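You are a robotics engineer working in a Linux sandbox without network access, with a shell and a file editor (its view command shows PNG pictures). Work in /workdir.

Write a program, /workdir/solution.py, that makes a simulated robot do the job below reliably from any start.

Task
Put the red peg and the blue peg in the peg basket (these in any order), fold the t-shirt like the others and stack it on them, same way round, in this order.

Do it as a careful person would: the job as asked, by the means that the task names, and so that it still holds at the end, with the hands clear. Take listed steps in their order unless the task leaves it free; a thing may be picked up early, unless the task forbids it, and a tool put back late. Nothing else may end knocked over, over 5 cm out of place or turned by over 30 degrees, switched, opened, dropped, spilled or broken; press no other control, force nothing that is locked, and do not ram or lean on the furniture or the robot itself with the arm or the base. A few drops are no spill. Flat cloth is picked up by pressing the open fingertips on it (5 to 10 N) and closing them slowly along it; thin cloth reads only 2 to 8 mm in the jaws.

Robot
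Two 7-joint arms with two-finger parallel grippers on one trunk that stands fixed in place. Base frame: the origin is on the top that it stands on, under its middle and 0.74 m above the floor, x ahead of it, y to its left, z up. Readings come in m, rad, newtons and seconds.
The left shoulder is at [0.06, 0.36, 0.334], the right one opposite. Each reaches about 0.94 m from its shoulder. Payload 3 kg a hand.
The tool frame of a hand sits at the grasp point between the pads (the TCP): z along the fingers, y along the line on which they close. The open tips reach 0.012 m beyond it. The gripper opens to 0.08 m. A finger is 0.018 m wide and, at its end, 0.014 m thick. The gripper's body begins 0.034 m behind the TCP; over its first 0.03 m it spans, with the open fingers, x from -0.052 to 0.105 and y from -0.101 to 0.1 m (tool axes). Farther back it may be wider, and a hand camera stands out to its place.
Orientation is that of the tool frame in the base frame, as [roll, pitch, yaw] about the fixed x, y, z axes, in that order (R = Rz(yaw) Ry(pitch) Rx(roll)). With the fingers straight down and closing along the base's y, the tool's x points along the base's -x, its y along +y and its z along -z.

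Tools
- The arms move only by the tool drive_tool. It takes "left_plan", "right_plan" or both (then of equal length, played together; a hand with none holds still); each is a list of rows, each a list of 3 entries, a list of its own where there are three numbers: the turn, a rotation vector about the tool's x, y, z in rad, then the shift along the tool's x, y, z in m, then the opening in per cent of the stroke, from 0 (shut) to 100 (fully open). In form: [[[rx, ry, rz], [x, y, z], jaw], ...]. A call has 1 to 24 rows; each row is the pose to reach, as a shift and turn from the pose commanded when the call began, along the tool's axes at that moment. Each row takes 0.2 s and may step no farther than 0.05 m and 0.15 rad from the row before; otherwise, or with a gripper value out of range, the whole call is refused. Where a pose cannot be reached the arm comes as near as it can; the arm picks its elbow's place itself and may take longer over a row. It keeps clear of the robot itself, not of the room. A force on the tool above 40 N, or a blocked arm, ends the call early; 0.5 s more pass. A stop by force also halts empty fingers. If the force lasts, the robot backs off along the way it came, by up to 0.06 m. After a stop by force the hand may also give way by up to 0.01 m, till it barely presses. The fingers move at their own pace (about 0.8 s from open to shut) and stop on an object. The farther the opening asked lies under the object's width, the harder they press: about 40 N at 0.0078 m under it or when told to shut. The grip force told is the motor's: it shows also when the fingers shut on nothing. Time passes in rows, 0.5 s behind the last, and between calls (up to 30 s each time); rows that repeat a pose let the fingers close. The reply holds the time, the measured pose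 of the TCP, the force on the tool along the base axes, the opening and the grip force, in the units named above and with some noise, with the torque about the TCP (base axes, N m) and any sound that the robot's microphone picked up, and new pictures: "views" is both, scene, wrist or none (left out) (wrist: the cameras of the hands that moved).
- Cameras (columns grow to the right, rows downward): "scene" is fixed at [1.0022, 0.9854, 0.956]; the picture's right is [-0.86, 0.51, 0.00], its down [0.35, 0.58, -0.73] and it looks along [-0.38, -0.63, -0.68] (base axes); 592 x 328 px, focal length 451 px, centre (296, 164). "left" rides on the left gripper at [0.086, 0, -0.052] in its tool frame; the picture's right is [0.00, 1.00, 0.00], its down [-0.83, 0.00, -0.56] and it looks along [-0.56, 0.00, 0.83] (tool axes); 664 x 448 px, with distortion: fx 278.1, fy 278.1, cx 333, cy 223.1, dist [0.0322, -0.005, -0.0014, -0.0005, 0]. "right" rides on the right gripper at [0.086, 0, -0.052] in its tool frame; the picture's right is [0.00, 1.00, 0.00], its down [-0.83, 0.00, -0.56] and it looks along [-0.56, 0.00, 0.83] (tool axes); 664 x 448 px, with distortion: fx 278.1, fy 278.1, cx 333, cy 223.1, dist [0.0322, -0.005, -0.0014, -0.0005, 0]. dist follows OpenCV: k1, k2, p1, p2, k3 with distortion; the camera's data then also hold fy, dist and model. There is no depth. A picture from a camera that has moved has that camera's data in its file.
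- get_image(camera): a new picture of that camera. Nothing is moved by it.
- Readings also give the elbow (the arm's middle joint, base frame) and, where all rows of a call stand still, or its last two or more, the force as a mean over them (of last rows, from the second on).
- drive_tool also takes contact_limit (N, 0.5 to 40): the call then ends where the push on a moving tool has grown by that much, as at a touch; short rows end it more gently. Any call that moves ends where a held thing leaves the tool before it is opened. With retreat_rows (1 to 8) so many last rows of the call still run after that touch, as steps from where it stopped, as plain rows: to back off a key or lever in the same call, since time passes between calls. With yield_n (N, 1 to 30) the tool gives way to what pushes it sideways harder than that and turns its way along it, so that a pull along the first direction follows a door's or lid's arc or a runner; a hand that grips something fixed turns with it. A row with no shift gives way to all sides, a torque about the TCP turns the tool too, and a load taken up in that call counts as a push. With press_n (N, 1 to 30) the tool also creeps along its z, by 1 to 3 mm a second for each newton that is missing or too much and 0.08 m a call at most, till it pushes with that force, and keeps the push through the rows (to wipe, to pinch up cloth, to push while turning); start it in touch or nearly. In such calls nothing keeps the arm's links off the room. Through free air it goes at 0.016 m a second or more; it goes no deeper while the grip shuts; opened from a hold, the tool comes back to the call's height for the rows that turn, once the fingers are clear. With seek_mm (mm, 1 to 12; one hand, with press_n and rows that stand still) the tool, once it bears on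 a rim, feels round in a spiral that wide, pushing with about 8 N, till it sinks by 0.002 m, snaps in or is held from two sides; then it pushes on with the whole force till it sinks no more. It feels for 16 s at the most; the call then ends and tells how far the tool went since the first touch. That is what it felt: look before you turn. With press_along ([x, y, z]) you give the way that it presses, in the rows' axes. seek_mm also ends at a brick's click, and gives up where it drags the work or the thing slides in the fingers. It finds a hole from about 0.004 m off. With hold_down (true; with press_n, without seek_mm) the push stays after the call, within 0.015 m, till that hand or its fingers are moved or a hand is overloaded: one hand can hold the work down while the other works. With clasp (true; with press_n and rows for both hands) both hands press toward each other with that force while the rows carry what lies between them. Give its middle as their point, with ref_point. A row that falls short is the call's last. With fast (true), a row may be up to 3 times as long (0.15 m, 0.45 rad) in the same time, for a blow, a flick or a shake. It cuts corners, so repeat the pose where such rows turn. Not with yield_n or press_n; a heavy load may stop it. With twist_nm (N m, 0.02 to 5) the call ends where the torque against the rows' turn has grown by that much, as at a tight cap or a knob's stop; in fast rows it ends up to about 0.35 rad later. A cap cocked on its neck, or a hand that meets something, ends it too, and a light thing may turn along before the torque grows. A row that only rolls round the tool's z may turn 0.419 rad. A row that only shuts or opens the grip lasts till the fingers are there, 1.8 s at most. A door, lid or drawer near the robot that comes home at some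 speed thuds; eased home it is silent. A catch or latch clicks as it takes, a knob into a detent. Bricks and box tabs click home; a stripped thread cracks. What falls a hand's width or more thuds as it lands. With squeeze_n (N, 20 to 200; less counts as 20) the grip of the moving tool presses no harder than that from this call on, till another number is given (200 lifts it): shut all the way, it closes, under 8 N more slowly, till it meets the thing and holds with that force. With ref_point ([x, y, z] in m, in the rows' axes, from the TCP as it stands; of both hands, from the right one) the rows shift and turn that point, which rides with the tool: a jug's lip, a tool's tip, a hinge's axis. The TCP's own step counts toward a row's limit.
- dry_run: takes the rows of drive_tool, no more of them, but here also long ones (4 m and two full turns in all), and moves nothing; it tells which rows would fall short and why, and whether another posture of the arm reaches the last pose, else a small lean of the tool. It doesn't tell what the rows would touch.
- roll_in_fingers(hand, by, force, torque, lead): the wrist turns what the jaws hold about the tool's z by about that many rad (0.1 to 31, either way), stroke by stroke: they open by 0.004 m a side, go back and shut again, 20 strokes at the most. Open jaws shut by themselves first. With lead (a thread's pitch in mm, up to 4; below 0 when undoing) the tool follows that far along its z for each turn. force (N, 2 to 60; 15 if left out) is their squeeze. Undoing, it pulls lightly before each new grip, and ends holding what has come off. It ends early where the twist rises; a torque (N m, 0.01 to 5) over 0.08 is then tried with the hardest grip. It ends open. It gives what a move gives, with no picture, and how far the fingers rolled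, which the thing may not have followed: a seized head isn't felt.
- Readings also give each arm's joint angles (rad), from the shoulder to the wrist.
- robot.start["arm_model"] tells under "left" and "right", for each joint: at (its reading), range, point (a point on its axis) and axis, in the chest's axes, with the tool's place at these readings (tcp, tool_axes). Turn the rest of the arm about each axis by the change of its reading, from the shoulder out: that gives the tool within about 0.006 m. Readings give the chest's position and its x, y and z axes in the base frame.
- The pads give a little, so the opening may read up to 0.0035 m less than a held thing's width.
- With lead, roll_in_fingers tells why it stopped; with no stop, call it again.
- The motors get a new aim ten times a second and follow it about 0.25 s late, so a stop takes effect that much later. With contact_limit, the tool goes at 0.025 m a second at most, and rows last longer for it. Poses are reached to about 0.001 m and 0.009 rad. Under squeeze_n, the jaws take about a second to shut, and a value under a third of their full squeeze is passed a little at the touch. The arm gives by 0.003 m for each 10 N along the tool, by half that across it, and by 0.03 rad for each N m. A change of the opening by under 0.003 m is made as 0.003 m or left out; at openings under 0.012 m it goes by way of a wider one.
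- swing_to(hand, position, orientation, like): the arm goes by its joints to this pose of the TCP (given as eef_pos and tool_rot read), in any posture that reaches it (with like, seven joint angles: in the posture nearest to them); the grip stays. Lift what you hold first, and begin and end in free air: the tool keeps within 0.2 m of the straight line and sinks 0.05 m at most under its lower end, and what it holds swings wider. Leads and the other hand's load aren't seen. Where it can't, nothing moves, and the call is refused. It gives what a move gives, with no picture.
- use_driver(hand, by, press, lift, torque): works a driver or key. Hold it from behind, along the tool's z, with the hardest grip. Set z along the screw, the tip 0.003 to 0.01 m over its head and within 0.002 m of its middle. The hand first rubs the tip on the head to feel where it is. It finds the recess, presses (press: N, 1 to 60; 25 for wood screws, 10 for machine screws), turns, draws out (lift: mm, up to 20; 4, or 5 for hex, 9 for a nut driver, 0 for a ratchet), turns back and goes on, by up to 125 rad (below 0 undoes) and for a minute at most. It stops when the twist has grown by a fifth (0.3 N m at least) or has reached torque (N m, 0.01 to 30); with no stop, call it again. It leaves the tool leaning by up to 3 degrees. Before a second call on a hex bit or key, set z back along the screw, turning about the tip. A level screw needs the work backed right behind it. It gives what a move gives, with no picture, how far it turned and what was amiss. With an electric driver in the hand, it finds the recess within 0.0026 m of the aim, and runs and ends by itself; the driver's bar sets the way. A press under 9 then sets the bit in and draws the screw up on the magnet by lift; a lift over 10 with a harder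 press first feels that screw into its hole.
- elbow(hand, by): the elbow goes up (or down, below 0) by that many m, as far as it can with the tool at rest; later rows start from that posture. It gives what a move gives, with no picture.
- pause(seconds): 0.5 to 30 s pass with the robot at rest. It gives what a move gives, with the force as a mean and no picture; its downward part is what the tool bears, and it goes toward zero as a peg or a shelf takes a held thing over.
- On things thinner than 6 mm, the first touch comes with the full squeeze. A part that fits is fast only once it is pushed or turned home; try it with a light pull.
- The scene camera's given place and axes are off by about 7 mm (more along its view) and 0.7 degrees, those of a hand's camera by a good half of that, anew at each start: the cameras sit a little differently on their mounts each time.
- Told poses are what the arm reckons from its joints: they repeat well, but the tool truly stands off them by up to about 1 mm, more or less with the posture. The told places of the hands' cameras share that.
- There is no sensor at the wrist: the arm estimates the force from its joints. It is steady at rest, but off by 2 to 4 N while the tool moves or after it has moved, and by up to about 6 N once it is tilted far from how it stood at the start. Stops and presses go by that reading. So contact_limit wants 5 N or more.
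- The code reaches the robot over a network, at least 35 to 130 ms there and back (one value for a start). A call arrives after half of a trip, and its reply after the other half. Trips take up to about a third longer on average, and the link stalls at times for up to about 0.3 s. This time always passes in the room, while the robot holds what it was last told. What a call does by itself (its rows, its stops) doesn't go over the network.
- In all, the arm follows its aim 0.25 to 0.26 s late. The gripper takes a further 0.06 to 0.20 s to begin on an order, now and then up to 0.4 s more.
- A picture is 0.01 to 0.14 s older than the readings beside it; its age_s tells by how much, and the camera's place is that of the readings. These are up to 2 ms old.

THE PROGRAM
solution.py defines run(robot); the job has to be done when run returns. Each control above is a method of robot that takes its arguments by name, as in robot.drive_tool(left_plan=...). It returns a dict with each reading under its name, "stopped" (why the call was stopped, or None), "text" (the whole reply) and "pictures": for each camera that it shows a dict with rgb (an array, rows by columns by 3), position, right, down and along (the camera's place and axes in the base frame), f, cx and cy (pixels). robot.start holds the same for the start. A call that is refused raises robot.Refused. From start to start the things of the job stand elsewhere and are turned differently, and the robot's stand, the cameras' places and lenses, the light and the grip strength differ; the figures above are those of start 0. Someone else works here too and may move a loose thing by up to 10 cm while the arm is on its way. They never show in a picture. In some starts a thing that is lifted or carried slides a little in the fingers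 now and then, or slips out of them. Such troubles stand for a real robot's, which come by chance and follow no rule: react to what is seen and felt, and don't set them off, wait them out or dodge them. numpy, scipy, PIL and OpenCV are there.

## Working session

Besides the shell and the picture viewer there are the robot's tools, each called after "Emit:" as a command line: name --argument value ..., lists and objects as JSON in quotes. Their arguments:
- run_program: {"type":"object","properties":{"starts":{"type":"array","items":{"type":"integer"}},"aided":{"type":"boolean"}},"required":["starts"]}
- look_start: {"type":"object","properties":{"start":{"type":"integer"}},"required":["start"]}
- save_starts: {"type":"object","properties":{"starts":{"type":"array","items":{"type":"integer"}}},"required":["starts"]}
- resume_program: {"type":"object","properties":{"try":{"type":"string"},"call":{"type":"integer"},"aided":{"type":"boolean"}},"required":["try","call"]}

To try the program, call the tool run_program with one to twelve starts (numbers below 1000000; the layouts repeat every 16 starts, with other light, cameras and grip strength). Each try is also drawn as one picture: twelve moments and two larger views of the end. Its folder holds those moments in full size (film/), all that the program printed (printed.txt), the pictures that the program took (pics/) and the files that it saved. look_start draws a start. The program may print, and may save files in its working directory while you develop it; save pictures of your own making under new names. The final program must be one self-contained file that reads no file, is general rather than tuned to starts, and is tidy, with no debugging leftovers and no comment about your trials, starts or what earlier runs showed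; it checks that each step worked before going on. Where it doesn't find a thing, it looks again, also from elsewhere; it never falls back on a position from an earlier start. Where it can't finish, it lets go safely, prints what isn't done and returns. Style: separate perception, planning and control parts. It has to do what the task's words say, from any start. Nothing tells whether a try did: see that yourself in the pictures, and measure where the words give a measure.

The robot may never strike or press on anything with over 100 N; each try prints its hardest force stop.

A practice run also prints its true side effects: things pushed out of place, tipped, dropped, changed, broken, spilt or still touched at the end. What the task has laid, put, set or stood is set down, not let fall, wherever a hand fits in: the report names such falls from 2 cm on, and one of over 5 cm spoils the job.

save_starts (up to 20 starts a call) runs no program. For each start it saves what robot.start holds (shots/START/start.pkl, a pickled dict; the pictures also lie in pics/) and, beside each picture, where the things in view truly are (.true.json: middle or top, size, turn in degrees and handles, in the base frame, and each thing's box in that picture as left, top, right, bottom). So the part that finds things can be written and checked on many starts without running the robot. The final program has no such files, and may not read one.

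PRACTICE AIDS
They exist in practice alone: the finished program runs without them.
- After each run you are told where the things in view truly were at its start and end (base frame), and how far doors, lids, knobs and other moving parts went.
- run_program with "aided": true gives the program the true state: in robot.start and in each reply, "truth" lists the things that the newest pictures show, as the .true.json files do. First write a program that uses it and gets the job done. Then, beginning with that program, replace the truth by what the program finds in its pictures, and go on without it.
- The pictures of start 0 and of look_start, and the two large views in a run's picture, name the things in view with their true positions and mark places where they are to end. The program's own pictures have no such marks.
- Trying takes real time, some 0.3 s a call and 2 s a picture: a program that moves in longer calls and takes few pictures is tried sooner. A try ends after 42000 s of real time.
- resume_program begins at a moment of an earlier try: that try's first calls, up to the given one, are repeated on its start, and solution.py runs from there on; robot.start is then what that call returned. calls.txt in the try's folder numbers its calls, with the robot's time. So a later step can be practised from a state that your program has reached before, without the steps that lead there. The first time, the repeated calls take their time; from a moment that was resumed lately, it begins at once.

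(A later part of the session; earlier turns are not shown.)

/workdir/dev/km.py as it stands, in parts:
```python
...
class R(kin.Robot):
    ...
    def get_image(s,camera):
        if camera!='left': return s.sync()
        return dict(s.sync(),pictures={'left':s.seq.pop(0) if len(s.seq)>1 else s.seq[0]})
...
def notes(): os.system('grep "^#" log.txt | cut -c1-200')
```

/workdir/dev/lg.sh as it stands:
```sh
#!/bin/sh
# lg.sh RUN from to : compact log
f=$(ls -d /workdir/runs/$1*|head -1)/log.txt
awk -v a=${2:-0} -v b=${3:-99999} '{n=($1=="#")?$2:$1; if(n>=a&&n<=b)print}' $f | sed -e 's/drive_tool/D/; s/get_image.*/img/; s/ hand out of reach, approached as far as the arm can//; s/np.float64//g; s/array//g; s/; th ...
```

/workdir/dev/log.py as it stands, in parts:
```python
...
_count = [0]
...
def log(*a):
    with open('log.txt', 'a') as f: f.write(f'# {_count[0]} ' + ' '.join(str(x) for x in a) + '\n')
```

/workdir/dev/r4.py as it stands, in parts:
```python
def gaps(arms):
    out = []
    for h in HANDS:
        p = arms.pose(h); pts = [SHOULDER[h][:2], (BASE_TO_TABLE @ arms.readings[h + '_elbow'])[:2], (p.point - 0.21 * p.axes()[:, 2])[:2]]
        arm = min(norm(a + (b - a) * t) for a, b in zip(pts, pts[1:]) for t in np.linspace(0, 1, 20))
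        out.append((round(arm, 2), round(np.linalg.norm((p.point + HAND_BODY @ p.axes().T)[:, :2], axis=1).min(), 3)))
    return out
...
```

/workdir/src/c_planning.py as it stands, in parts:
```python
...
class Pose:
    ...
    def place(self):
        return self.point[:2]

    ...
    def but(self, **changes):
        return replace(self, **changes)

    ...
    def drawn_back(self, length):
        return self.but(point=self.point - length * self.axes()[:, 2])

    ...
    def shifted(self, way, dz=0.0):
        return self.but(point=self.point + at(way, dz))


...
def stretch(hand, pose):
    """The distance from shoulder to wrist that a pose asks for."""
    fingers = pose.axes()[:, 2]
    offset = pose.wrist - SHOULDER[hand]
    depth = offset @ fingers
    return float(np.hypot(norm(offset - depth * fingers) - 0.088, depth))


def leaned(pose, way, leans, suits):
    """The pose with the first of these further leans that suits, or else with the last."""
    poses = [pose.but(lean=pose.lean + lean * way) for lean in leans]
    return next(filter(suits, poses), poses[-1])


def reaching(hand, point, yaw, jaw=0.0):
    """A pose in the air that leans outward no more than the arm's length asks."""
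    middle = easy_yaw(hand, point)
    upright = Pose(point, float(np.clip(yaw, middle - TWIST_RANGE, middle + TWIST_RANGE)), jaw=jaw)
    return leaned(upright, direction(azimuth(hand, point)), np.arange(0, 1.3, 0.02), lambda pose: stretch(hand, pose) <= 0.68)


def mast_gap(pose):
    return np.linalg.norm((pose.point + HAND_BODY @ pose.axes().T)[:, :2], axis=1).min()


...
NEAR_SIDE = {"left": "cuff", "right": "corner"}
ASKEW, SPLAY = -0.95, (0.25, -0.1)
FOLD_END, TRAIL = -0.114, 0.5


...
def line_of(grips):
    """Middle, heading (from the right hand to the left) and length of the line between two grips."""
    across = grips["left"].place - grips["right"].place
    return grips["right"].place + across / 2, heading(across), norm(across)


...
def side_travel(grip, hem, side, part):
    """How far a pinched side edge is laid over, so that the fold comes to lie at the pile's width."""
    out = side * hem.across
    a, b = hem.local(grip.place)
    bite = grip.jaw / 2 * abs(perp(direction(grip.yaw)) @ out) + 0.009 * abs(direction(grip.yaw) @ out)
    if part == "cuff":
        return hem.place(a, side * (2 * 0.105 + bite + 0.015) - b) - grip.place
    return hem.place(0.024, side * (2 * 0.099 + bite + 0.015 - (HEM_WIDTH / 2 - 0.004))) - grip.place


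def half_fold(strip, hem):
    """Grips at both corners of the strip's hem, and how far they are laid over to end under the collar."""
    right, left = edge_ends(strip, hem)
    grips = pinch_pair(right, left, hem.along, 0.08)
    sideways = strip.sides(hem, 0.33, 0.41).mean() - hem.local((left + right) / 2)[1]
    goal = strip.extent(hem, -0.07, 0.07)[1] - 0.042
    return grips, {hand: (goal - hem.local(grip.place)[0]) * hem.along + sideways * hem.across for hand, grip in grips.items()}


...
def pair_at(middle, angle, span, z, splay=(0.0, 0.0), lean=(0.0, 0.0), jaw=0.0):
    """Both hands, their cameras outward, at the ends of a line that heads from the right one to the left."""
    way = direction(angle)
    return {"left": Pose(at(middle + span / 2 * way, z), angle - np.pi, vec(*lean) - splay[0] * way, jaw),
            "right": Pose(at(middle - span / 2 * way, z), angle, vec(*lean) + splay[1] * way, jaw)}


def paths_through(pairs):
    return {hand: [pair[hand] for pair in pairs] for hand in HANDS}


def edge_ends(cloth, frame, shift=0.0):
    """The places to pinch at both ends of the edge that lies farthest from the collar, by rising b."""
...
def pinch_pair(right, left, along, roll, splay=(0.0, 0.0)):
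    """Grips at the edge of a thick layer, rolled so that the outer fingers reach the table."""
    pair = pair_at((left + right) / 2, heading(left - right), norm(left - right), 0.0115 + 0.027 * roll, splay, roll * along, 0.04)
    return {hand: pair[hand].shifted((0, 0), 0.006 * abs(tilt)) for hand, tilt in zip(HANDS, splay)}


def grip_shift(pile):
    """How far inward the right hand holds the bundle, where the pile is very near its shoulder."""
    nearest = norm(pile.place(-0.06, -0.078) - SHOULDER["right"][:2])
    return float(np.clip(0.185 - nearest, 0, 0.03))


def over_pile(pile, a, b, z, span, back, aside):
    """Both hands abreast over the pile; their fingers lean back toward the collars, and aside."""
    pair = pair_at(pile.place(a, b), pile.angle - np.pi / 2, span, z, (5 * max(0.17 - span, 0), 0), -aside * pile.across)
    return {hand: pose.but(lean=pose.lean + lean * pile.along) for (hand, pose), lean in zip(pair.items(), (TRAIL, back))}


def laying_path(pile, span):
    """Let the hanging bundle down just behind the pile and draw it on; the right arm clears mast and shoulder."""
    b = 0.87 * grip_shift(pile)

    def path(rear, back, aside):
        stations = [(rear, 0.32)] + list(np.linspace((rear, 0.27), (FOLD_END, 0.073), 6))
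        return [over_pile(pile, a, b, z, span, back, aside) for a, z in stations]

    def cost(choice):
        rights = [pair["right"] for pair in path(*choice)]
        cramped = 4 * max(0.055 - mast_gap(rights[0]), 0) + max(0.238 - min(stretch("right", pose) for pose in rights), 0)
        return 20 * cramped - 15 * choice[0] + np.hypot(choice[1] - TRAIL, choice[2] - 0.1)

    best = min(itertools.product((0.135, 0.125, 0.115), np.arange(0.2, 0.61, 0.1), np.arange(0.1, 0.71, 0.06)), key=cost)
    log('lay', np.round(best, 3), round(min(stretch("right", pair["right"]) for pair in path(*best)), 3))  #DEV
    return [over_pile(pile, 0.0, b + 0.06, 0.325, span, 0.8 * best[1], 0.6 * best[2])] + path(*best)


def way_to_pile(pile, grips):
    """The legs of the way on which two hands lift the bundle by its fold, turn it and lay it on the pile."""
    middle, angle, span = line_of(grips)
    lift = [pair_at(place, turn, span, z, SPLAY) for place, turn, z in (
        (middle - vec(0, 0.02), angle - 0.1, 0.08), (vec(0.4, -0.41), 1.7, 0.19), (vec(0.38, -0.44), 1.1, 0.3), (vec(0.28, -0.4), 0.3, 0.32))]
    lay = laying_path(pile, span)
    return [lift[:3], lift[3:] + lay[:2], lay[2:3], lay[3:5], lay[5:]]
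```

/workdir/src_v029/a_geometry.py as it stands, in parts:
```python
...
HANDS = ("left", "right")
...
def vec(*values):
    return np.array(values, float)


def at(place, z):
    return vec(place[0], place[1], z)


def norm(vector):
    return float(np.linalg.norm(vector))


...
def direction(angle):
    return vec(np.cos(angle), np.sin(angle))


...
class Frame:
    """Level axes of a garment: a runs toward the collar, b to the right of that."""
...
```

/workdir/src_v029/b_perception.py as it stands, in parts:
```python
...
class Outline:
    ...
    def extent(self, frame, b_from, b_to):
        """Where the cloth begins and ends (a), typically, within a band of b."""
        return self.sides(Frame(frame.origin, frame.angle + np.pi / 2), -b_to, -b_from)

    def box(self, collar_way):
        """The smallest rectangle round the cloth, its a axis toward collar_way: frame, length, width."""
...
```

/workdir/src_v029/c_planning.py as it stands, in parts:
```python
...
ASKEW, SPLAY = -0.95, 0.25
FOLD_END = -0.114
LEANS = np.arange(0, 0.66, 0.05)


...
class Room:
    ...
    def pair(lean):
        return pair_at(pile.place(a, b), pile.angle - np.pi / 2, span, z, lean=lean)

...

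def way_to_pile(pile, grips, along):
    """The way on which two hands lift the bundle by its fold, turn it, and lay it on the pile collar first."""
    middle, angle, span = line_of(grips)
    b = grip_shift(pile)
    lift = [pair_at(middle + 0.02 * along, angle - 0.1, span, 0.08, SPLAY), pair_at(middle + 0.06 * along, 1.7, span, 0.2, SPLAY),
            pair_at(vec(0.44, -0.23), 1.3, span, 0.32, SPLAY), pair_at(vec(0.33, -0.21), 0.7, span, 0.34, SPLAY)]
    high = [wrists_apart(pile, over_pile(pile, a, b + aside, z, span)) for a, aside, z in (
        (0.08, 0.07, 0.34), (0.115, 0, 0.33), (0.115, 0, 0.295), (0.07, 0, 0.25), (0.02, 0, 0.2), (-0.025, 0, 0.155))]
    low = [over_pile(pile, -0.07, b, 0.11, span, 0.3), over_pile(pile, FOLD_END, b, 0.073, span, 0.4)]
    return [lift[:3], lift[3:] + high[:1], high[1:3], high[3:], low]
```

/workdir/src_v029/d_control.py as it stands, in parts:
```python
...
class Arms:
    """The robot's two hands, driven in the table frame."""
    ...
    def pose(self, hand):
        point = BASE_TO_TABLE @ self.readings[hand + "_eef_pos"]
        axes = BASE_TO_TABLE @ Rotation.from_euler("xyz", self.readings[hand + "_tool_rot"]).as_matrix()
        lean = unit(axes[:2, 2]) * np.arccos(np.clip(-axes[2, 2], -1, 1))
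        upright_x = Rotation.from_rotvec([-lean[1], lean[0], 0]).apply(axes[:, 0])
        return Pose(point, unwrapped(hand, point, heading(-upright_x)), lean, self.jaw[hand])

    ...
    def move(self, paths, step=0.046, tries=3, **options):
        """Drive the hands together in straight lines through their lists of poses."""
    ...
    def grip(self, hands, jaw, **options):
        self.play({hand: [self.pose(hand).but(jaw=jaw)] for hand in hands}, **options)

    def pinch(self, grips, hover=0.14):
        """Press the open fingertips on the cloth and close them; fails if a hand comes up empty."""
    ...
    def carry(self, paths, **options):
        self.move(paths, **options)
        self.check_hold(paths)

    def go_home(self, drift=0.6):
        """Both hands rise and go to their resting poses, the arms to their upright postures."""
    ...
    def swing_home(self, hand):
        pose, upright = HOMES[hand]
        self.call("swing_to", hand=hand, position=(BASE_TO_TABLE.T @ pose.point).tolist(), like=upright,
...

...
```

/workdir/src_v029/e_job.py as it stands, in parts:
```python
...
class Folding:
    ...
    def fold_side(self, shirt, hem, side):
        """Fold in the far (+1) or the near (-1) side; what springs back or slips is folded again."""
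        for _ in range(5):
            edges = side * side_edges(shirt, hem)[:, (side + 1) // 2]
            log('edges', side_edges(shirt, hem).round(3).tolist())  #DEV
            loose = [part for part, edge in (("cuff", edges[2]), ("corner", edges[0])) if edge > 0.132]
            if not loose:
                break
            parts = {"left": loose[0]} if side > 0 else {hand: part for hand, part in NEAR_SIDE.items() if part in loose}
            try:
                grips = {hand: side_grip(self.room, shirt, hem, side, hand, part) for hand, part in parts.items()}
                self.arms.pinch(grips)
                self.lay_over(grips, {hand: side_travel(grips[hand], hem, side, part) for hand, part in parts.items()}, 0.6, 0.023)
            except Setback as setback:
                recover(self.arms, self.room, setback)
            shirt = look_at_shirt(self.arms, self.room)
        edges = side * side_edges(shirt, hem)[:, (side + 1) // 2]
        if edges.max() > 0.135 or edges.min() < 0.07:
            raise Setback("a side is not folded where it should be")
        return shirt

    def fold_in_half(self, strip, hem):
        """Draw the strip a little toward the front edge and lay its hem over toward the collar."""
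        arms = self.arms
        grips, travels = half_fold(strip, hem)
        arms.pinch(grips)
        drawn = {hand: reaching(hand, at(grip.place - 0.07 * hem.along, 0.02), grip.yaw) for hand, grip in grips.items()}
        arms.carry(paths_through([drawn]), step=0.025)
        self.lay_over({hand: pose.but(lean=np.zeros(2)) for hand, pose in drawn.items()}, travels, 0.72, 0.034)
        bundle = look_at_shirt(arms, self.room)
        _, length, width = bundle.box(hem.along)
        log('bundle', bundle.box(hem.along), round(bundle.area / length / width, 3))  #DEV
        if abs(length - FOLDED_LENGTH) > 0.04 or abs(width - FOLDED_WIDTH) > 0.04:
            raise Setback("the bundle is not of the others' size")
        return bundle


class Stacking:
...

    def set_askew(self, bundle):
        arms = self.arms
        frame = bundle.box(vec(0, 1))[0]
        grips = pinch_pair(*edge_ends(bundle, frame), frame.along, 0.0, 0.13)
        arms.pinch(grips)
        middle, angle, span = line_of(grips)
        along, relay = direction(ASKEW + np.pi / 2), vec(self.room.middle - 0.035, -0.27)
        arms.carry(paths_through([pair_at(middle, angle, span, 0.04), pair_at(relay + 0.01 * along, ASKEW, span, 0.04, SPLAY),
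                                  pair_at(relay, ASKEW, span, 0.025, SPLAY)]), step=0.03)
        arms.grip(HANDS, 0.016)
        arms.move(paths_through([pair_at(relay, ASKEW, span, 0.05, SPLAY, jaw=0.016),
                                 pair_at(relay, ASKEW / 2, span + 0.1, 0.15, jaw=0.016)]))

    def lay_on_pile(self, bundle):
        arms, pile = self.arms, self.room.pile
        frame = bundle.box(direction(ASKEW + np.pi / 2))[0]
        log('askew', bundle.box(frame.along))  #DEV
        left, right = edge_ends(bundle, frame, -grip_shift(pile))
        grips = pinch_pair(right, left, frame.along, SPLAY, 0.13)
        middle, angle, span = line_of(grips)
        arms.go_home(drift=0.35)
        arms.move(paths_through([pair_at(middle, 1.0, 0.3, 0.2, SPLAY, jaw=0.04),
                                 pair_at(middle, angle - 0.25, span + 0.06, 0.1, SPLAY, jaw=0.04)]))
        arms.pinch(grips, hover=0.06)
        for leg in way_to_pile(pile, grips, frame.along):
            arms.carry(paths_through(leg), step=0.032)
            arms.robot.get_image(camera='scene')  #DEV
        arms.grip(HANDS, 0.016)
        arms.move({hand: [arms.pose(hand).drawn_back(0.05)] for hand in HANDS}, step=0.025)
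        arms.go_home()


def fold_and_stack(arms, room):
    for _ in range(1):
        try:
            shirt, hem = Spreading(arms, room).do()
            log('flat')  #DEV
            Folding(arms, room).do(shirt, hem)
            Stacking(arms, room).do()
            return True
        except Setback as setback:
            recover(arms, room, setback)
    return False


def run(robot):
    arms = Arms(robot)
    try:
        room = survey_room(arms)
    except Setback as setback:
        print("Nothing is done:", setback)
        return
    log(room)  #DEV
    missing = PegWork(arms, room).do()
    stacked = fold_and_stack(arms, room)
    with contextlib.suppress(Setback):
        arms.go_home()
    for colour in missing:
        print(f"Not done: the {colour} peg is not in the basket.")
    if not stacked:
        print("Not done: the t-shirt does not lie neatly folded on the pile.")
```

```bash
cd /workdir && python3 - <<'E'
p='src/e_job.py'; s=open(p).read()
a=s.index('    def set_askew(self'); b=s.index('def fold_and_stack')
s=s[:a]+'''    def set_askew(self, bundle):
        arms = self.arms
        frame = bundle.box(vec(0, 1))[0]
        grips = pinch_pair(*edge_ends(bundle, frame), frame.along, 0.13)
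        arms.pinch(grips)
        middle, angle, span = line_of(grips)
        along, relay, splay = direction(ASKEW + np.pi / 2), vec(self.room.middle - 0.035, -0.27), (0.25, 0.25)
        arms.carry(paths_through([pair_at(middle, angle, span, 0.04), pair_at(relay + 0.01 * along, ASKEW, span, 0.04, splay),
                                  pair_at(relay, ASKEW, span, 0.025, splay)]), step=0.03)
        arms.grip(HANDS, 0.016)
        arms.move(paths_through([pair_at(relay, ASKEW, span, 0.05, splay, jaw=0.016),
                                 pair_at(relay, ASKEW / 2, span + 0.1, 0.15, jaw=0.016)]))

    def lay_on_pile(self, bundle):
        arms, pile = self.arms, self.room.pile
        frame = bundle.box(direction(ASKEW + np.pi / 2))[0]
        log('askew', bundle.box(frame.along))  #DEV
        left, right = edge_ends(bundle, frame, grip_shift(pile))
        grips = pinch_pair(right, left, frame.along, 0.13, SPLAY)
        arms.go_home(drift=0.35)
        arms.move(paths_through(way_across(grips)))
        arms.pinch(grips, hover=0.06)
        for leg in way_to_pile(pile, grips):
            arms.carry(paths_through(leg), step=0.032)
            [arms.robot.get_image(camera=c) for c in ('scene', 'right')]  #DEV
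        arms.grip(HANDS, 0.016)
        arms.move({hand: [arms.pose(hand).drawn_back(0.05)] for hand in HANDS}, step=0.025)
        arms.go_home()


'''+s[b:]
s=s.replace('''        drawn = {hand: reaching(hand, at(grip.place - 0.07 * hem.along, 0.02), grip.yaw) for hand, grip in grips.items()}
''','''        drawn = {hand: reaching(hand, at(grips[hand].place - 0.07 * hem.along + outward * hem.across, 0.02), grips[hand].yaw)
                 for hand, outward in zip(HANDS, (0.004, -0.004))}
''')
s=s.replace("if edge > 0.132]","if edge > 0.118]").replace("if edges.max() > 0.135 or edges.min() < 0.07:","if edges.max() > 0.122 or edges.min() < 0.065:")
s=s.replace("for hand, part in parts.items()}, 0.6, 0.023)","for hand, part in parts.items()}, 0.6, 0.028)")
open(p,'w').write(s)
p='src/c_planning.py'; s=open(p).read()
s=s.replace("2 * 0.105 + bite","2 * 0.094 + bite").replace("2 * 0.099 + bite","2 * 0.088 + bite")
s=s.replace("goal = strip.extent(hem, -0.07, 0.07)[1] - 0.042","goal = strip.extent(hem, -0.07, 0.07)[1] - 0.034")
s=s.replace('''def way_to_pile(pile, grips):''','''def way_across(grips):
    """The way on which the hands pass each other to grips where the left one is on the right."""
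    middle, angle, span = line_of(grips)
    return [pair_at(middle, 1.0, 0.3, 0.2, (0.25, 0.25), jaw=0.04), pair_at(middle, angle - 0.25, span + 0.06, 0.1, (0.25, 0.1), jaw=0.04)]


def way_to_pile(pile, grips):''')
open(p,'w').write(s)
s=open('dev/r4.py').read()
a=s.index('def run(robot)')
s=s[:a]+'''def run(robot):
    arms = Arms(robot); arms.go_home()
    relay = vec(0.395, -0.286); along = direction(ASKEW + np.pi / 2 + 0.13); angle = ASKEW + np.pi + 0.13
    for u, v, deg in ((-.002,-.243,88),(.038,-.259,63),(.131,-.261,81),(.105,-.274,104),(.093,-.249,84),(.061,-.272,90),(.068,-.245,65),(.104,-.245,97),(.12,-.269,67),(.06,-.24,105),(.0,-.28,75),(.0,-.27,105)):
        pile = Frame(vec(u, v), np.radians(deg)); span = 0.156 - grip_shift(pile) * 2 / 3
        grips = pair_at(relay, angle, span, 0.022, SPLAY, 0.13 * along)
        worst = [9, 9, 9, 9]; notes = []
        try:
            arms.move(paths_through(way_across(grips) + [pair_at(relay, angle, span, 0.06, SPLAY), grips]))
            if 'short' in arms.readings['text']: notes.append('SHORT')
            for leg in way_to_pile(pile, grips):
                arms.move(paths_through(leg), step=0.032)
                notes.append('/'.join(f"{arms.readings[h + '_joint angles'][2]:.1f}" for h in HANDS))
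                if 'short' in arms.readings['text']: notes.append('SHORT')
                worst = np.minimum(worst, np.ravel(gaps(arms)))
            notes.append('end ' + str([np.round(arms.readings[h + '_joint angles'], 1)[:4].tolist() for h in HANDS]))
            arms.move({h: [arms.pose(h).drawn_back(0.05)] for h in HANDS})
        except Setback as s: notes.append('FAIL ' + str(s)[:70])
        print(u, v, deg, 'mast', np.array(worst).tolist(), ' '.join(notes).replace(', ', ','))
        n = _count[0]; arms.go_home(); print('home', _count[0] - n); arms.swing_home('left'); arms.swing_home('right')
'''
open('dev/r4.py','w').write(s)
E
sh dev/mk.sh dev/r4.py; grep -n "def edge_ends" -A8 src/c_planning.py; sh dev/lg.sh 010_start10 0 8 150 2>/dev/null | head -3; sh dev/lg.sh 027_start10 0 4 200
```

```text
301:def edge_ends(cloth, frame, shift=0.0):
302-    """The places to pinch at both ends of the edge that lies farthest from the collar, by rising b."""
303-    edge = cloth.extent(frame, -0.05, 0.05)[0]
304-    sides = cloth.sides(frame, edge + 0.02, edge + 0.06)
305-    reach = max(np.ptp(sides) / 2 - 0.025, 0.078)
306-    return [frame.place(cloth.extent(frame, b - 0.008, b + 0.008)[0] + 0.005, b)
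307-            for b in sides.mean() + vec(-reach - shift / 3, reach - shift)]
308-
309-
1 D t=23.1 l:[0.46,-0.312,0.461] y-1.57 o80.0 F[0,1,4] q[0.3,0.4,0.4,1.1,-0.3,2.2,-0.2] r:[0.03,-0.66,0.301] y-0.79 o80.0 F[-2,2,1] q[-0.1,-0.3,-0.1,2.5,-0.0,1.0,-0.2]
2 D t=26.3 l:[0.499,-0.16,0.219] y-2.11 o0.0 F[0,1,4] q[0.1,-0.2,0.2,2.6,0.4,0.7,-1.4] r:[0.317,-0.419,0.206] y0.88 o0.0 F[0,0,1] q[0.4,0.1,0.1,2.3,0.3,0.7,-1.4]
3 D t=30.1 l:[0.369,-0.212,0.022] y-0.89 o0.0 F[-3,1,4] q[0.6,0.4,-0.1,2.5,-1.3,0.2,1.8] r:[0.47,-0.337,0.02] y2.25 o0.0 F[0,0,1] q[0.4,0.9,0.3,1.5,0.0,0.8,-2.4]
4 D t=33.7 l:[0.461,-0.154,0.321] y-1.84 o0.0 F[0,0,1] q[0.3,-0.5,0.0,2.7,0.2,0.8,-0.9] r:[0.417,-0.308,0.32] y1.30 o0.0 F[0,1,-1] q[0.5,0.2,0.2,1.8,0.2,1.0,-1.5]
```

Emit:
resume_program --try "010_start10" --call 7

```text
start 10: the program ran to its end; ended at 363 s after 147 calls; force stops 0; side effects: none; picture: runs/030_start10/film.png
truly, at the start (base frame, m): red peg middle [0.763, 0.289, 0.018], turned 29.0 degrees; peg basket top [0.708, 0.425, 0.015], turned -146.0 degrees; blue peg middle [0.813, 0.323, 0.018], turned 38.0 degrees; yellow t-shirt middle [0.446, 0.119, 0.035], its own corners (two of the hem, then the upper outer ends) [[0.5, 0.059, 0.002], [0.434, 0.1, 0.001], [0.504, 0.201, 0.001], [0.438, 0.025, 0.003]], the middle of its top edge [0.419, 0.221, 0.002], 17% lying open; peg basket middle [0.708, 0.425, 0.033], turned -146.0 degrees
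truly, at the end (base frame, m): red peg middle [0.763, 0.289, 0.018], turned 29.0 degrees; peg basket top [0.708, 0.425, 0.015], turned -146.0 degrees; blue peg middle [0.813, 0.323, 0.018], turned 38.0 degrees; yellow t-shirt middle [0.521, 0.681, 0.034], its own corners (two of the hem, then the upper outer ends) [[0.563, 0.746, 0.002], [0.538, 0.69, 0.031], [0.459, 0.706, 0.001], [0.588, 0.682, 0.005]], the middle of its top edge [0.432, 0.657, 0.002], 15% lying open
-0.002 -0.243 88 mast [0.33, 0.136, 0.18, 0.054] 0.9/1.1 1.9/0.8 1.7/0.9 1.3/1.1 0.7/2.0 end [[0.3,1.0,0.7,1.6],[-1.5,-0.5,2.0,2.8]]
home 2
0.038 -0.259 63 mast [0.3, 0.254, 0.15, 0.081] 0.6/1.1 1.6/1.0 1.5/1.1 1.2/1.2 1.4/1.7 end [[0.5,1.7,1.4,0.7],[-1.1,-0.6,1.7,2.9]] FAIL a hand fell short of its goal
home 3
0.131 -0.261 81 mast [9, 9, 9, 9] FAIL a hand fell short of its goal
home 4
0.105 -0.274 104 mast [9, 9, 9, 9] FAIL a hand fell short of its goal
home 4
0.093 -0.249 84 mast [0.26, 0.201, 0.22, 0.061] 0.4/0.5 0.5/0.6 0.6/0.7 0.6/0.6 0.6/0.5 end [[0.4,0.9,0.6,1.6],[-0.2,0.1,0.5,2.8]]
home 1
0.061 -0.272 90 mast [9, 9, 9, 9] FAIL a hand fell short of its goal
home 4
0.068 -0.245 65 mast [0.33, 0.239, 0.19, 0.058] 0.4/0.5 1.7/0.7 1.6/0.8 1.2/0.8 1.0/0.6 end [[0.4,1.3,1.0,1.1],[-0.2,0.0,0.6,3.0]]
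home 1
0.104 -0.245 97 mast [0.21, 0.153, 0.21, 0.06] 0.8/0.6 0.8/0.6 0.9/0.7 -1.9/0.7 -1.6/0.6 SHORT end [[2.9,-1.7,-1.6,1.8],[-0.3,0.2,0.6,2.7]] FAIL a hand fell short of its goal
home 5
0.12 -0.269 67 mast [9, 9, 9, 9] FAIL a hand fell short of its goal
home 7
0.06 -0.24 105 mast [9, 9, 9, 9] FAIL a hand fell short of its goal
home 4
0.0 -0.28 75 mast [0.32, 0.201, 0.19, 0.071] 0.7/1.0 1.6/0.8 1.5/0.9 1.1/1.0 0.9/1.2 end [[0.5,1.4,0.9,1.0],[-1.1,0.2,1.2,2.9]]
home 2
0.0 -0.27 105 mast [0.27, 0.07, 0.18, 0.07] 0.6/0.9 2.1/0.8 1.9/0.8 1.4/0.8 0.9/0.7 end [[0.0,1.0,0.9,1.9],[-0.4,0.2,0.7,2.8]]
home 2
```

```bash
cd /workdir && sh dev/lg.sh 030_start10 1 34 420 | sed 's/ o0.0//g; s/ F\[[-0-9,]*\]//g' | cut -c1-330
```

```text
1 D t=23.1 l:[0.46,-0.312,0.461] y-1.57 o80.0 q[0.3,0.4,0.4,1.1,-0.3,2.2,-0.2] r:[0.03,-0.66,0.301] y-0.79 o80.0 q[-0.1,-0.3,-0.1,2.5,-0.0,1.0,-0.2]
2 D t=26.5 l:[0.476,-0.159,0.2] y-2.14 o40.0 q[0.2,-0.2,0.2,2.7,0.5,0.6,-1.5] r:[0.314,-0.411,0.199] y1.01 o40.0 q[0.4,0.1,0.1,2.3,0.4,0.7,-1.5]
3 D t=31.3 l:[0.348,-0.235,0.022] y-0.82 q[0.6,0.4,0.0,2.5,-1.2,0.3,1.7] r:[0.441,-0.337,0.02] y2.32 q[-0.1,1.1,0.8,1.8,-1.2,0.7,-1.7]
# 3 lay [0.115 0.5   0.7  ] 0.233
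4 D t=34.8 l:[0.412,-0.379,0.3] y-2.05 q[-0.3,0.2,0.9,2.1,0.1,0.8,-0.7] r:[0.349,-0.499,0.3] y1.10 q[-0.5,0.4,1.1,1.9,-0.5,1.1,-1.1]
5 D t=40.1 l:[0.094,-0.132,0.32] y-3.17 q[-0.9,0.8,1.9,2.5,0.3,1.1,-1.3] r:[-0.04,-0.126,0.322] y-0.04 q[0.0,-1.0,0.8,2.7,0.9,2.2,-0.4]
6 D t=41.1 l:[0.096,-0.132,0.269] y-3.18 q[-0.8,0.8,1.7,2.6,0.3,1.0,-1.4] r:[-0.039,-0.127,0.269] y-0.03 q[0.0,-1.0,0.9,2.8,1.0,2.1,-0.4]
7 D t=42.5 l:[0.093,-0.223,0.191] y-3.18 q[-0.3,0.8,1.3,2.3,0.2,1.0,-1.5] r:[-0.043,-0.219,0.191] y-0.04 q[-0.2,-0.8,1.1,2.9,0.8,1.8,-0.7]
8 D t=45.0 l:[0.088,-0.36,0.074] y-3.18 q[0.3,1.0,0.7,1.6,0.3,1.2,-1.7] r:[-0.048,-0.356,0.073] y-0.04 q[-1.5,-0.5,2.0,2.8,0.6,1.2,-1.0]
9 D t=46.0 l:[0.124,-0.382,0.1] y-3.17 q[0.3,1.0,0.7,1.6,0.3,1.3,-1.7] r:[-0.018,-0.379,0.106] y-0.04 q[-1.4,-0.4,1.8,2.7,0.5,1.3,-0.9]
10 D t=49.9 l:[0.46,-0.312,0.46] y-1.57 o79.3 q[0.3,0.4,0.3,1.1,-0.3,2.2,-0.2] r:[0.031,-0.66,0.3] y-0.78 o80.0 q[-1.3,-0.6,1.0,2.4,0.6,1.1,-0.7]
11 swing_to t=52.7 l:[0.459,-0.312,0.46] y-1.57 o79.3 q[0.3,0.4,0.3,1.1,-0.3,2.2,-0.2] r:[0.03,-0.66,0.3] y-0.79 o80.0 q[-0.1,-0.3,-0.1,2.5,-0.0,1.0,-0.2]
12 swing_to t=53.8 l:[0.46,-0.312,0.458] y-1.57 o79.3 q[0.4,0.4,0.2,1.1,-0.2,2.2,-0.2] r:[0.03,-0.66,0.3] y-0.79 o80.0 q[-0.1,-0.3,-0.1,2.5,-0.0,1.0,-0.2]
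13 swing_to t=54.5 l:[0.46,-0.312,0.458] y-1.57 o79.3 q[0.4,0.4,0.2,1.1,-0.2,2.2,-0.2] r:[0.03,-0.66,0.3] y-0.79 o80.0 q[-0.1,-0.3,-0.1,2.5,-0.0,1.0,-0.2]
14 D t=58.3 l:[0.474,-0.159,0.2] y-2.14 o40.4 q[0.3,-0.2,-0.0,2.7,0.4,0.5,-1.4] r:[0.314,-0.412,0.2] y1.00 o40.0 q[0.4,0.1,0.1,2.3,0.4,0.7,-1.5]
15 D t=63.1 l:[0.347,-0.234,0.022] y-0.82 q[0.8,0.4,-0.2,2.5,-1.0,0.2,1.6] r:[0.441,-0.336,0.023] y2.32 q[-0.1,1.0,0.8,1.8,-1.2,0.7,-1.7]
# 15 lay [0.135 0.2   0.7  ] 0.232
16 D t=66.4 l:[0.41,-0.38,0.301] y-2.05 q[-0.1,0.1,0.6,2.1,0.1,0.8,-0.8] r:[0.349,-0.502,0.299] y1.10 q[-0.5,0.4,1.1,1.9,-0.5,1.1,-1.1]
17 D t=72.4 l:[0.182,-0.182,0.319] y-3.61 q[-0.5,0.9,1.6,2.1,-0.0,1.7,-1.5] r:[0.062,-0.119,0.319] y-0.47 q[-0.2,-0.9,1.0,2.5,1.0,2.0,0.0]
18 D t=73.4 l:[0.183,-0.181,0.27] y-3.61 q[-0.5,0.9,1.5,2.1,-0.1,1.6,-1.5] r:[0.062,-0.12,0.27] y-0.47 q[-0.2,-0.9,1.1,2.6,1.0,1.9,0.0]
19 D t=74.8 l:[0.138,-0.27,0.191] y-3.62 q[-0.1,1.1,1.2,1.8,-0.2,1.6,-1.5] r:[0.017,-0.208,0.191] y-0.47 q[-0.3,-0.8,1.2,2.8,1.0,1.7,-0.3]
20 D t=77.7 l:[0.07,-0.403,0.073] y-3.61 q[0.5,1.7,1.4,0.7,-0.6,1.9,-1.5] r:[-0.051,-0.342,0.073] y-0.47 q[-1.1,-0.6,1.7,2.9,0.9,1.2,-0.7]
21 D t=78.5 l:[0.076,-0.412,0.08] y-3.61 q[0.6,1.7,1.4,0.5,-0.6,2.0,-1.6] r:[-0.049,-0.343,0.075] y-0.47 q[-1.1,-0.6,1.7,2.9,0.9,1.3,-0.7] | left: row 1 (row 1: the arm is stretched; short by 0.013 m and 0.0 rad) | right hand out of reach, approached as far as the arm can: row 1 (row 1: the arm would meet the other arm; short by
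22 D t=79.4 l:[0.077,-0.412,0.081] y-3.61 q[0.6,1.6,1.3,0.5,-0.6,2.0,-1.6] r:[-0.049,-0.343,0.075] y-0.47 q[-1.1,-0.6,1.7,2.9,0.9,1.3,-0.7] | left: row 1 (row 1: the arm is stretched; short by 0.012 m and 0.0 rad) | right hand out of reach, approached as far as the arm can: row 1 (row 1: the arm would meet the other arm; short b
23 D t=80.2 l:[0.077,-0.412,0.081] y-3.61 q[0.6,1.7,1.3,0.5,-0.6,2.0,-1.6] r:[-0.049,-0.343,0.075] y-0.47 q[-1.1,-0.6,1.7,2.9,0.9,1.3,-0.7] | left: row 1 (row 1: the arm is stretched; short by 0.011 m and 0.0 rad) | right hand out of reach, approached as far as the arm can: row 1 (row 1: the arm would meet the other arm; short b
24 D t=84.6 l:[0.461,-0.311,0.458] y-1.57 o80.0 q[-0.0,0.6,0.9,1.1,-0.5,2.2,-0.0] r:[0.03,-0.66,0.3] y-0.78 o80.0 q[-1.4,-0.7,1.1,2.4,0.6,1.1,-0.7]
25 swing_to t=86.6 l:[0.46,-0.311,0.458] y-1.57 o80.0 q[0.4,0.4,0.2,1.1,-0.2,2.2,-0.2] r:[0.03,-0.66,0.3] y-0.78 o80.0 q[-1.4,-0.7,1.1,2.4,0.6,1.1,-0.7]
26 swing_to t=89.5 l:[0.46,-0.312,0.458] y-1.57 o80.0 q[0.4,0.4,0.2,1.1,-0.2,2.2,-0.2] r:[0.03,-0.66,0.3] y-0.79 o80.0 q[-0.1,-0.3,-0.1,2.5,-0.0,1.0,-0.2]
27 swing_to t=90.4 l:[0.46,-0.312,0.458] y-1.57 o80.0 q[0.4,0.4,0.2,1.1,-0.2,2.2,-0.2] r:[0.03,-0.66,0.3] y-0.79 o80.0 q[-0.1,-0.3,-0.1,2.5,-0.0,1.0,-0.2]
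28 swing_to t=91.2 l:[0.46,-0.312,0.458] y-1.57 o80.0 q[0.4,0.4,0.2,1.1,-0.2,2.2,-0.2] r:[0.03,-0.66,0.3] y-0.79 o80.0 q[-0.1,-0.3,-0.1,2.5,-0.0,1.0,-0.2]
29 D t=94.8 l:[0.477,-0.161,0.2] y-2.14 o40.0 q[0.3,-0.2,-0.0,2.7,0.4,0.5,-1.4] r:[0.314,-0.412,0.199] y1.00 o39.9 q[0.4,0.1,0.1,2.3,0.4,0.7,-1.5]
30 D t=98.8 l:[0.342,-0.223,0.067] y-0.87 q[0.5,0.3,0.0,2.6,-1.2,0.1,1.6] r:[0.448,-0.342,0.059] y2.33 q[0.2,0.8,0.5,1.8,-0.7,0.7,-1.9] | left: row 12 (row 12: the arm would meet the other arm; short by 0.01 m and 0.052 rad)
31 D t=99.7 l:[0.342,-0.226,0.063] y-0.84 q[0.5,0.3,0.0,2.6,-1.2,0.1,1.7] r:[0.449,-0.343,0.06] y2.32 q[0.2,0.8,0.5,1.8,-0.7,0.7,-1.9] | left: row 1 (row 1: the arm would meet the other arm; short by 0.003 m and 0.017 rad)
32 D t=100.5 l:[0.342,-0.226,0.063] y-0.84 q[0.5,0.3,0.0,2.6,-1.2,0.1,1.7] r:[0.449,-0.343,0.06] y2.32 q[0.2,0.8,0.5,1.8,-0.7,0.7,-1.9] | left: row 1 (row 1: the arm would meet the other arm; short by 0.004 m and 0.017 rad)
33 D t=101.4 l:[0.342,-0.226,0.078] y-0.84 q[0.5,0.2,0.1,2.6,-1.1,0.2,1.6] r:[0.448,-0.343,0.1] y2.33 q[0.2,0.7,0.6,1.8,-0.7,0.7,-2.0] | left: row 1 (row 1: the arm would meet the other arm; short by 0.023 m and 0.0 rad)
34 D t=105.0 l:[0.396,-0.267,0.286] y-1.17 o79.5 q[0.4,-0.0,0.2,2.2,-0.1,1.1,0.3] r:[0.256,-0.488,0.213] y0.89 o79.5 q[-0.5,0.0,0.9,2.4,-0.1,0.7,-1.2]
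```

```bash
cd /workdir && python3 - <<'E'
p='src/c_planning.py'; s=open(p).read()
a=s.index('def over_pile('); 
s=s[:a]+'''def over_pile(pile, a, b, z, span, back, aside):
    """Both hands abreast over the pile; their fingers lean back toward the collars, and aside."""
    return pair_at(pile.place(a, b), pile.angle - np.pi / 2, span, z, (5 * max(0.165 - span, 0), 0),
                   back * pile.along - aside * pile.across)


def wrists_apart(pile, pair):
    """The left hand leans away from its shoulder and from the right hand, lest its elbow swing round."""
    left, right = pair["left"], pair["right"]
    left = left.but(lean=0.5 * left.lean @ pile.across * pile.across)
    left = leaned(left, pile.along, LEANS, lambda pose: stretch("left", pose) > 0.4)
    left = left.shifted(0.04 * (right.lean - left.lean) @ pile.along * pile.along)
    return dict(pair, left=leaned(left, -pile.across, LEANS, lambda pose: norm(pose.wrist - right.wrist) > 0.22))


def laying_path(pile, span):
    """Let the hanging bundle down just behind the pile and draw it on; the right arm clears mast and shoulder."""
    b = 0.87 * grip_shift(pile)

    def path(rear, back, aside):
        stations = [(rear, 0.33)] + list(np.linspace((rear, 0.27), (FOLD_END, 0.073), 6))
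        return [over_pile(pile, a, b, z, span, back, aside) for a, z in stations]

    def cost(choice):
        rights = [pair["right"] for pair in path(*choice)]
        cramped = 4 * max(0.055 - mast_gap(rights[0]), 0) + max(0.238 - min(stretch("right", pose) for pose in rights), 0)
        return 20 * cramped - 15 * choice[0] + np.hypot(choice[1] - 0.45, choice[2] - 0.1)

    best = min(itertools.product((0.135, 0.125, 0.115), np.arange(0.2, 0.61, 0.1), np.arange(0.1, 0.71, 0.06)), key=cost)
    log('lay', np.round(best, 3), round(min(stretch("right", pair["right"]) for pair in path(*best)), 3))  #DEV
    pairs = [over_pile(pile, 0.08, b + 0.07, 0.34, span, 0.3 * best[1], 0.3)] + path(*best)
    return [wrists_apart(pile, pair) for pair in pairs[:-2]] + pairs[-2:]


def way_across(grips):
    """The way on which the hands pass each other to grips where the left one is on the right."""
    middle, angle, span = line_of(grips)
    return [pair_at(middle, 1.0, 0.3, 0.2, SPLAY, jaw=0.04), pair_at(middle, angle - 0.25, span + 0.06, 0.1, SPLAY, jaw=0.04)]


def way_to_pile(pile, grips, along):
    """The legs of the way on which two hands lift the bundle by its fold, turn it and lay it on the pile."""
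    middle, angle, span = line_of(grips)
    lift = [pair_at(place, turn, span, z, SPLAY) for place, turn, z in (
        (middle + 0.02 * along, angle - 0.1, 0.08), (middle + 0.06 * along, 1.7, 0.2), (vec(0.44, -0.23), 1.3, 0.32), (vec(0.33, -0.21), 0.7, 0.34))]
    lay = laying_path(pile, span)
    return [lift[:3], lift[3:] + lay[:2], lay[2:3], lay[3:5], lay[5:]]
'''
s=s.replace('FOLD_END, TRAIL = -0.114, 0.5\n','FOLD_END = -0.114\nLEANS = np.arange(0, 0.66, 0.05)\n')
s=s.replace('SPLAY = -0.95, (0.25, -0.1)','SPLAY = -0.95, (0.25, 0.25)')
open(p,'w').write(s)
p='src/e_job.py'; s=open(p).read()
s=s.replace('way_to_pile(pile, grips)','way_to_pile(pile, grips, frame.along)')
s=s.replace('arms.pose(hand).drawn_back(0.05)]','arms.pose(hand).shifted(-0.015 * pile.along, 0.045)]')
s=s.replace('''along, relay, splay = direction(ASKEW + np.pi / 2), vec(self.room.middle - 0.035, -0.27), (0.25, 0.25)''','''along, relay = direction(ASKEW + np.pi / 2), vec(self.room.middle - 0.035, -0.27)''').replace(', splay)',', SPLAY)').replace(', splay, jaw',', SPLAY, jaw')
open(p,'w').write(s)
s=open('dev/r4.py').read()
s=s.replace('way_to_pile(pile, grips)','way_to_pile(pile, grips, along)').replace('arms.pose(h).drawn_back(0.05)','arms.pose(h).shifted(-0.015 * pile.along, 0.045)')
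open('dev/r4.py','w').write(s)
s=open('/tmp/k3.py').read().replace('way_to_pile(pile, grips)','way_to_pile(pile, grips, along)')
open('/tmp/k3.py','w').write(s)
E
sh dev/mk.sh; python3 /tmp/k3.py;  sh dev/mk.sh dev/r4.py
```

```text
[[0.8, 0.4, -0.2, 2.5, -1.2, 0.2, 1.7], [0.4, 0.9, 0.3, 1.6, 0.0, 0.8, -2.5]]
0.0 0.131 -0.261 81 L q2min -0.58 q3 0.39 q6min 0.43 q4min 1.6| R q4max 2.92 q3 0.43 q2min -0.63 ay [0.135 0.4   0.34 ] 0.242 mast 0.082 Lq2 
0.0 0.105 -0.274 104 L q2min -0.58 q3 0.26 q6min 0.43 q4min 1.8| R q4max 2.94 q3 0.40 q2min -0.87 ay [0.135 0.4   0.28 ] 0.239 mast 0.075 Lq2 
0.0 0.093 -0.249 84 L q2min -0.58 q3 0.37 q6min 0.43 q4min 1.4| R q4max 2.90 q3 0.41 q2min -0.65 lay [0.135 0.6   0.52 ] 0.245 mast 0.060 Lq2 
0.03 0.038 -0.259 63 L q2min -0.56 q3 0.31 q6min 0.57 q4min 1.3| R q4max 2.97 q3 0.44 q2min -0.63 lay [0.135 0.2   0.7  ] 0.232 mast 0.082 Lq2 
0.0 0.061 -0.272 90 L q2min -0.58 q3 0.34 q6min 0.43 q4min 1.6| R q4max 2.93 q3 0.39 q2min -0.74 lay [0.135 0.4   0.58 ] 0.243 mast 0.059 Lq2 
0.0 0.068 -0.245 65 L q2min -0.58 q3 0.34 q6min 0.43 q4min 1.4| R q4max 2.99 q3 0.46 q2min -0.64 lay [0.135 0.3   0.7  ] 0.221 mast 0.058 Lq2 
0.0 0.104 -0.245 97 L q2min -0.58 q3 0.31 q6min 0.43 q4min 1.6| R q4max 2.91 q3 0.41 q2min -0.76 lay [0.135 0.6   0.34 ] 0.241 mast 0.060 Lq2 [0.4, 0.0, -0.3, -0.5, -0.6, -0.5, -0.4, -0.4, -0.1, 0.1, 0.6]
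0.0 0.12 -0.269 67 L q2min -0.58 q3 0.35 q6min 0.43 q4min 1.3| R q4max 2.92 q3 0.41 q2min -0.50 lay [0.135 0.4   0.52 ] 0.242 mast 0.090 Lq2 
0.0 0.06 -0.24 105 L q2min -0.58 q3 0.28 q6min 0.43 q4min 1.8| R q4max 2.91 q3 0.40 q2min -0.78 lay [0.125 0.6   0.52 ] 0.245 mast 0.056 Lq2 
0.03 -0.002 -0.243 88 L q2min -0.56 q3 0.31 q6min 0.57 q4min 1.6| R q4max 2.95 q3 0.40 q2min -0.82 lay [0.115 0.5   0.7  ] 0.233 mast 0.055 Lq2 
0.03 0.0 -0.28 68 L q2min -0.56 q3 0.31 q6min 0.57 q4min 1.1| R q4max 3.02 q3 0.37 q2min -0.79 lay [0.135 0.3   0.7  ] 0.215 mast 0.080 Lq2 
0.024 0.0 -0.27 105 L q2min -0.57 q3 0.28 q6min 0.57 q4min 1.9| R q4max 2.96 q3 0.40 q2min -0.90 lay [0.135 0.4   0.64 ] 0.236 mast 0.071 Lq2 
a hand fell short of its goal
0.03 0 -0.24 62 L q2min -0.56 q3 0.31 q6min 0.57 q4min 1.3| R q4max 3.04 q3 0.47 q2min -0.77 lay [0.135 0.2   0.7  ] 0.188 mast 0.062 Lq2 
```

Emit:
resume_program --try "010_start10" --call 7

```text
start 10: the program ran to its end; ended at 376 s after 133 calls; force stops 0; side effects: none; picture: runs/031_start10/film.png
truly, at the start (base frame, m): red peg middle [0.763, 0.289, 0.018], turned 29.0 degrees; peg basket top [0.708, 0.425, 0.015], turned -146.0 degrees; blue peg middle [0.813, 0.323, 0.018], turned 38.0 degrees; yellow t-shirt middle [0.446, 0.119, 0.035], its own corners (two of the hem, then the upper outer ends) [[0.5, 0.059, 0.002], [0.434, 0.1, 0.001], [0.504, 0.201, 0.001], [0.438, 0.025, 0.003]], the middle of its top edge [0.419, 0.221, 0.002], 17% lying open; peg basket middle [0.708, 0.425, 0.033], turned -146.0 degrees
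truly, at the end (base frame, m): red peg middle [0.763, 0.289, 0.018], turned 29.0 degrees; peg basket top [0.708, 0.425, 0.015], turned -146.0 degrees; blue peg middle [0.813, 0.323, 0.018], turned 38.0 degrees; yellow t-shirt middle [0.521, 0.681, 0.034], its own corners (two of the hem, then the upper outer ends) [[0.563, 0.746, 0.002], [0.538, 0.69, 0.031], [0.459, 0.706, 0.001], [0.588, 0.682, 0.005]], the middle of its top edge [0.432, 0.657, 0.002], 15% lying open
truly, parts that move: second window handle turns from 0 (shut) to 90 (open) degrees: 0 at the start, 0 to 0 on the way, 0 at the end
-0.002 -0.243 88 mast [0.28, 0.143, 0.23, 0.055] -0.0/0.2 -0.2/0.3 -0.2/0.3 -0.1/0.2 0.3/0.0 end [[0.7,0.9,0.3,1.6],[0.3,0.1,0.0,2.8]]
home 1
0.038 -0.259 63 mast [0.28, 0.256, 0.23, 0.081] -0.1/0.2 -0.3/0.4 -0.2/0.4 -0.2/0.3 0.8/0.1 end [[0.4,1.2,0.8,1.3],[0.2,0.0,0.1,3.0]]
home 1
0.131 -0.261 81 mast [0.3, 0.247, 0.22, 0.082] -0.1/0.2 -0.3/0.4 -0.3/0.4 -0.2/0.3 0.5/0.1 end [[0.5,0.8,0.5,1.6],[0.3,0.0,0.1,2.9]]
home 1
0.105 -0.274 104 mast [0.29, 0.149, 0.23, 0.074] -0.1/0.2 -0.2/0.3 -0.3/0.3 -0.2/0.2 0.6/0.1 end [[0.3,0.7,0.6,1.8],[0.3,0.1,0.1,2.7]]
home 1
0.093 -0.249 84 mast [0.3, 0.213, 0.24, 0.061] -0.1/0.2 -0.4/0.3 -0.4/0.3 -0.3/0.2 0.7/-0.0 end [[0.4,1.0,0.7,1.4],[0.3,0.1,-0.0,2.8]]
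home 1
0.061 -0.272 90 mast [0.29, 0.172, 0.22, 0.057] -0.1/0.2 -0.3/0.3 -0.3/0.4 -0.3/0.2 0.1/0.1 end [[0.8,0.8,0.1,1.6],[0.3,0.1,0.1,2.8]]
home 1
0.068 -0.245 65 mast [0.29, 0.249, 0.22, 0.058] -0.1/0.2 -0.3/0.4 -0.3/0.4 -0.2/0.3 0.7/0.1 end [[0.4,1.1,0.7,1.4],[0.3,0.0,0.1,3.0]]
home 1
0.104 -0.245 97 mast [0.3, 0.177, 0.23, 0.058] -0.1/0.2 -0.2/0.3 -0.2/0.3 -0.2/0.2 0.8/0.0 end [[0.2,0.9,0.8,1.7],[0.3,0.1,0.0,2.7]]
home 1
0.12 -0.269 67 mast [0.3, 0.285, 0.24, 0.09] -0.1/0.2 -0.3/0.3 -0.3/0.4 -0.2/0.3 0.5/0.1 end [[0.6,1.0,0.5,1.3],[0.3,0.0,0.1,2.9]]
home 1
0.06 -0.24 105 mast [0.29, 0.128, 0.23, 0.056] -0.1/0.2 -0.2/0.3 -0.2/0.3 -0.2/0.2 0.6/0.0 end [[0.2,0.8,0.6,1.9],[0.3,0.2,0.0,2.7]]
home 1
0.0 -0.28 75 mast [0.26, 0.187, 0.25, 0.071] -0.1/0.2 -0.3/0.3 -0.3/0.3 -0.3/0.2 0.4/-0.0 end [[0.7,1.1,0.4,1.2],[0.2,0.1,-0.0,2.9]]
home 1
0.0 -0.27 105 mast [0.27, 0.103, 0.2, 0.071] -0.2/0.2 -0.3/0.3 -0.3/0.4 -0.3/0.3 0.5/0.1 end [[0.5,0.7,0.4,1.9],[0.3,0.1,0.1,2.8]]
home 1
```

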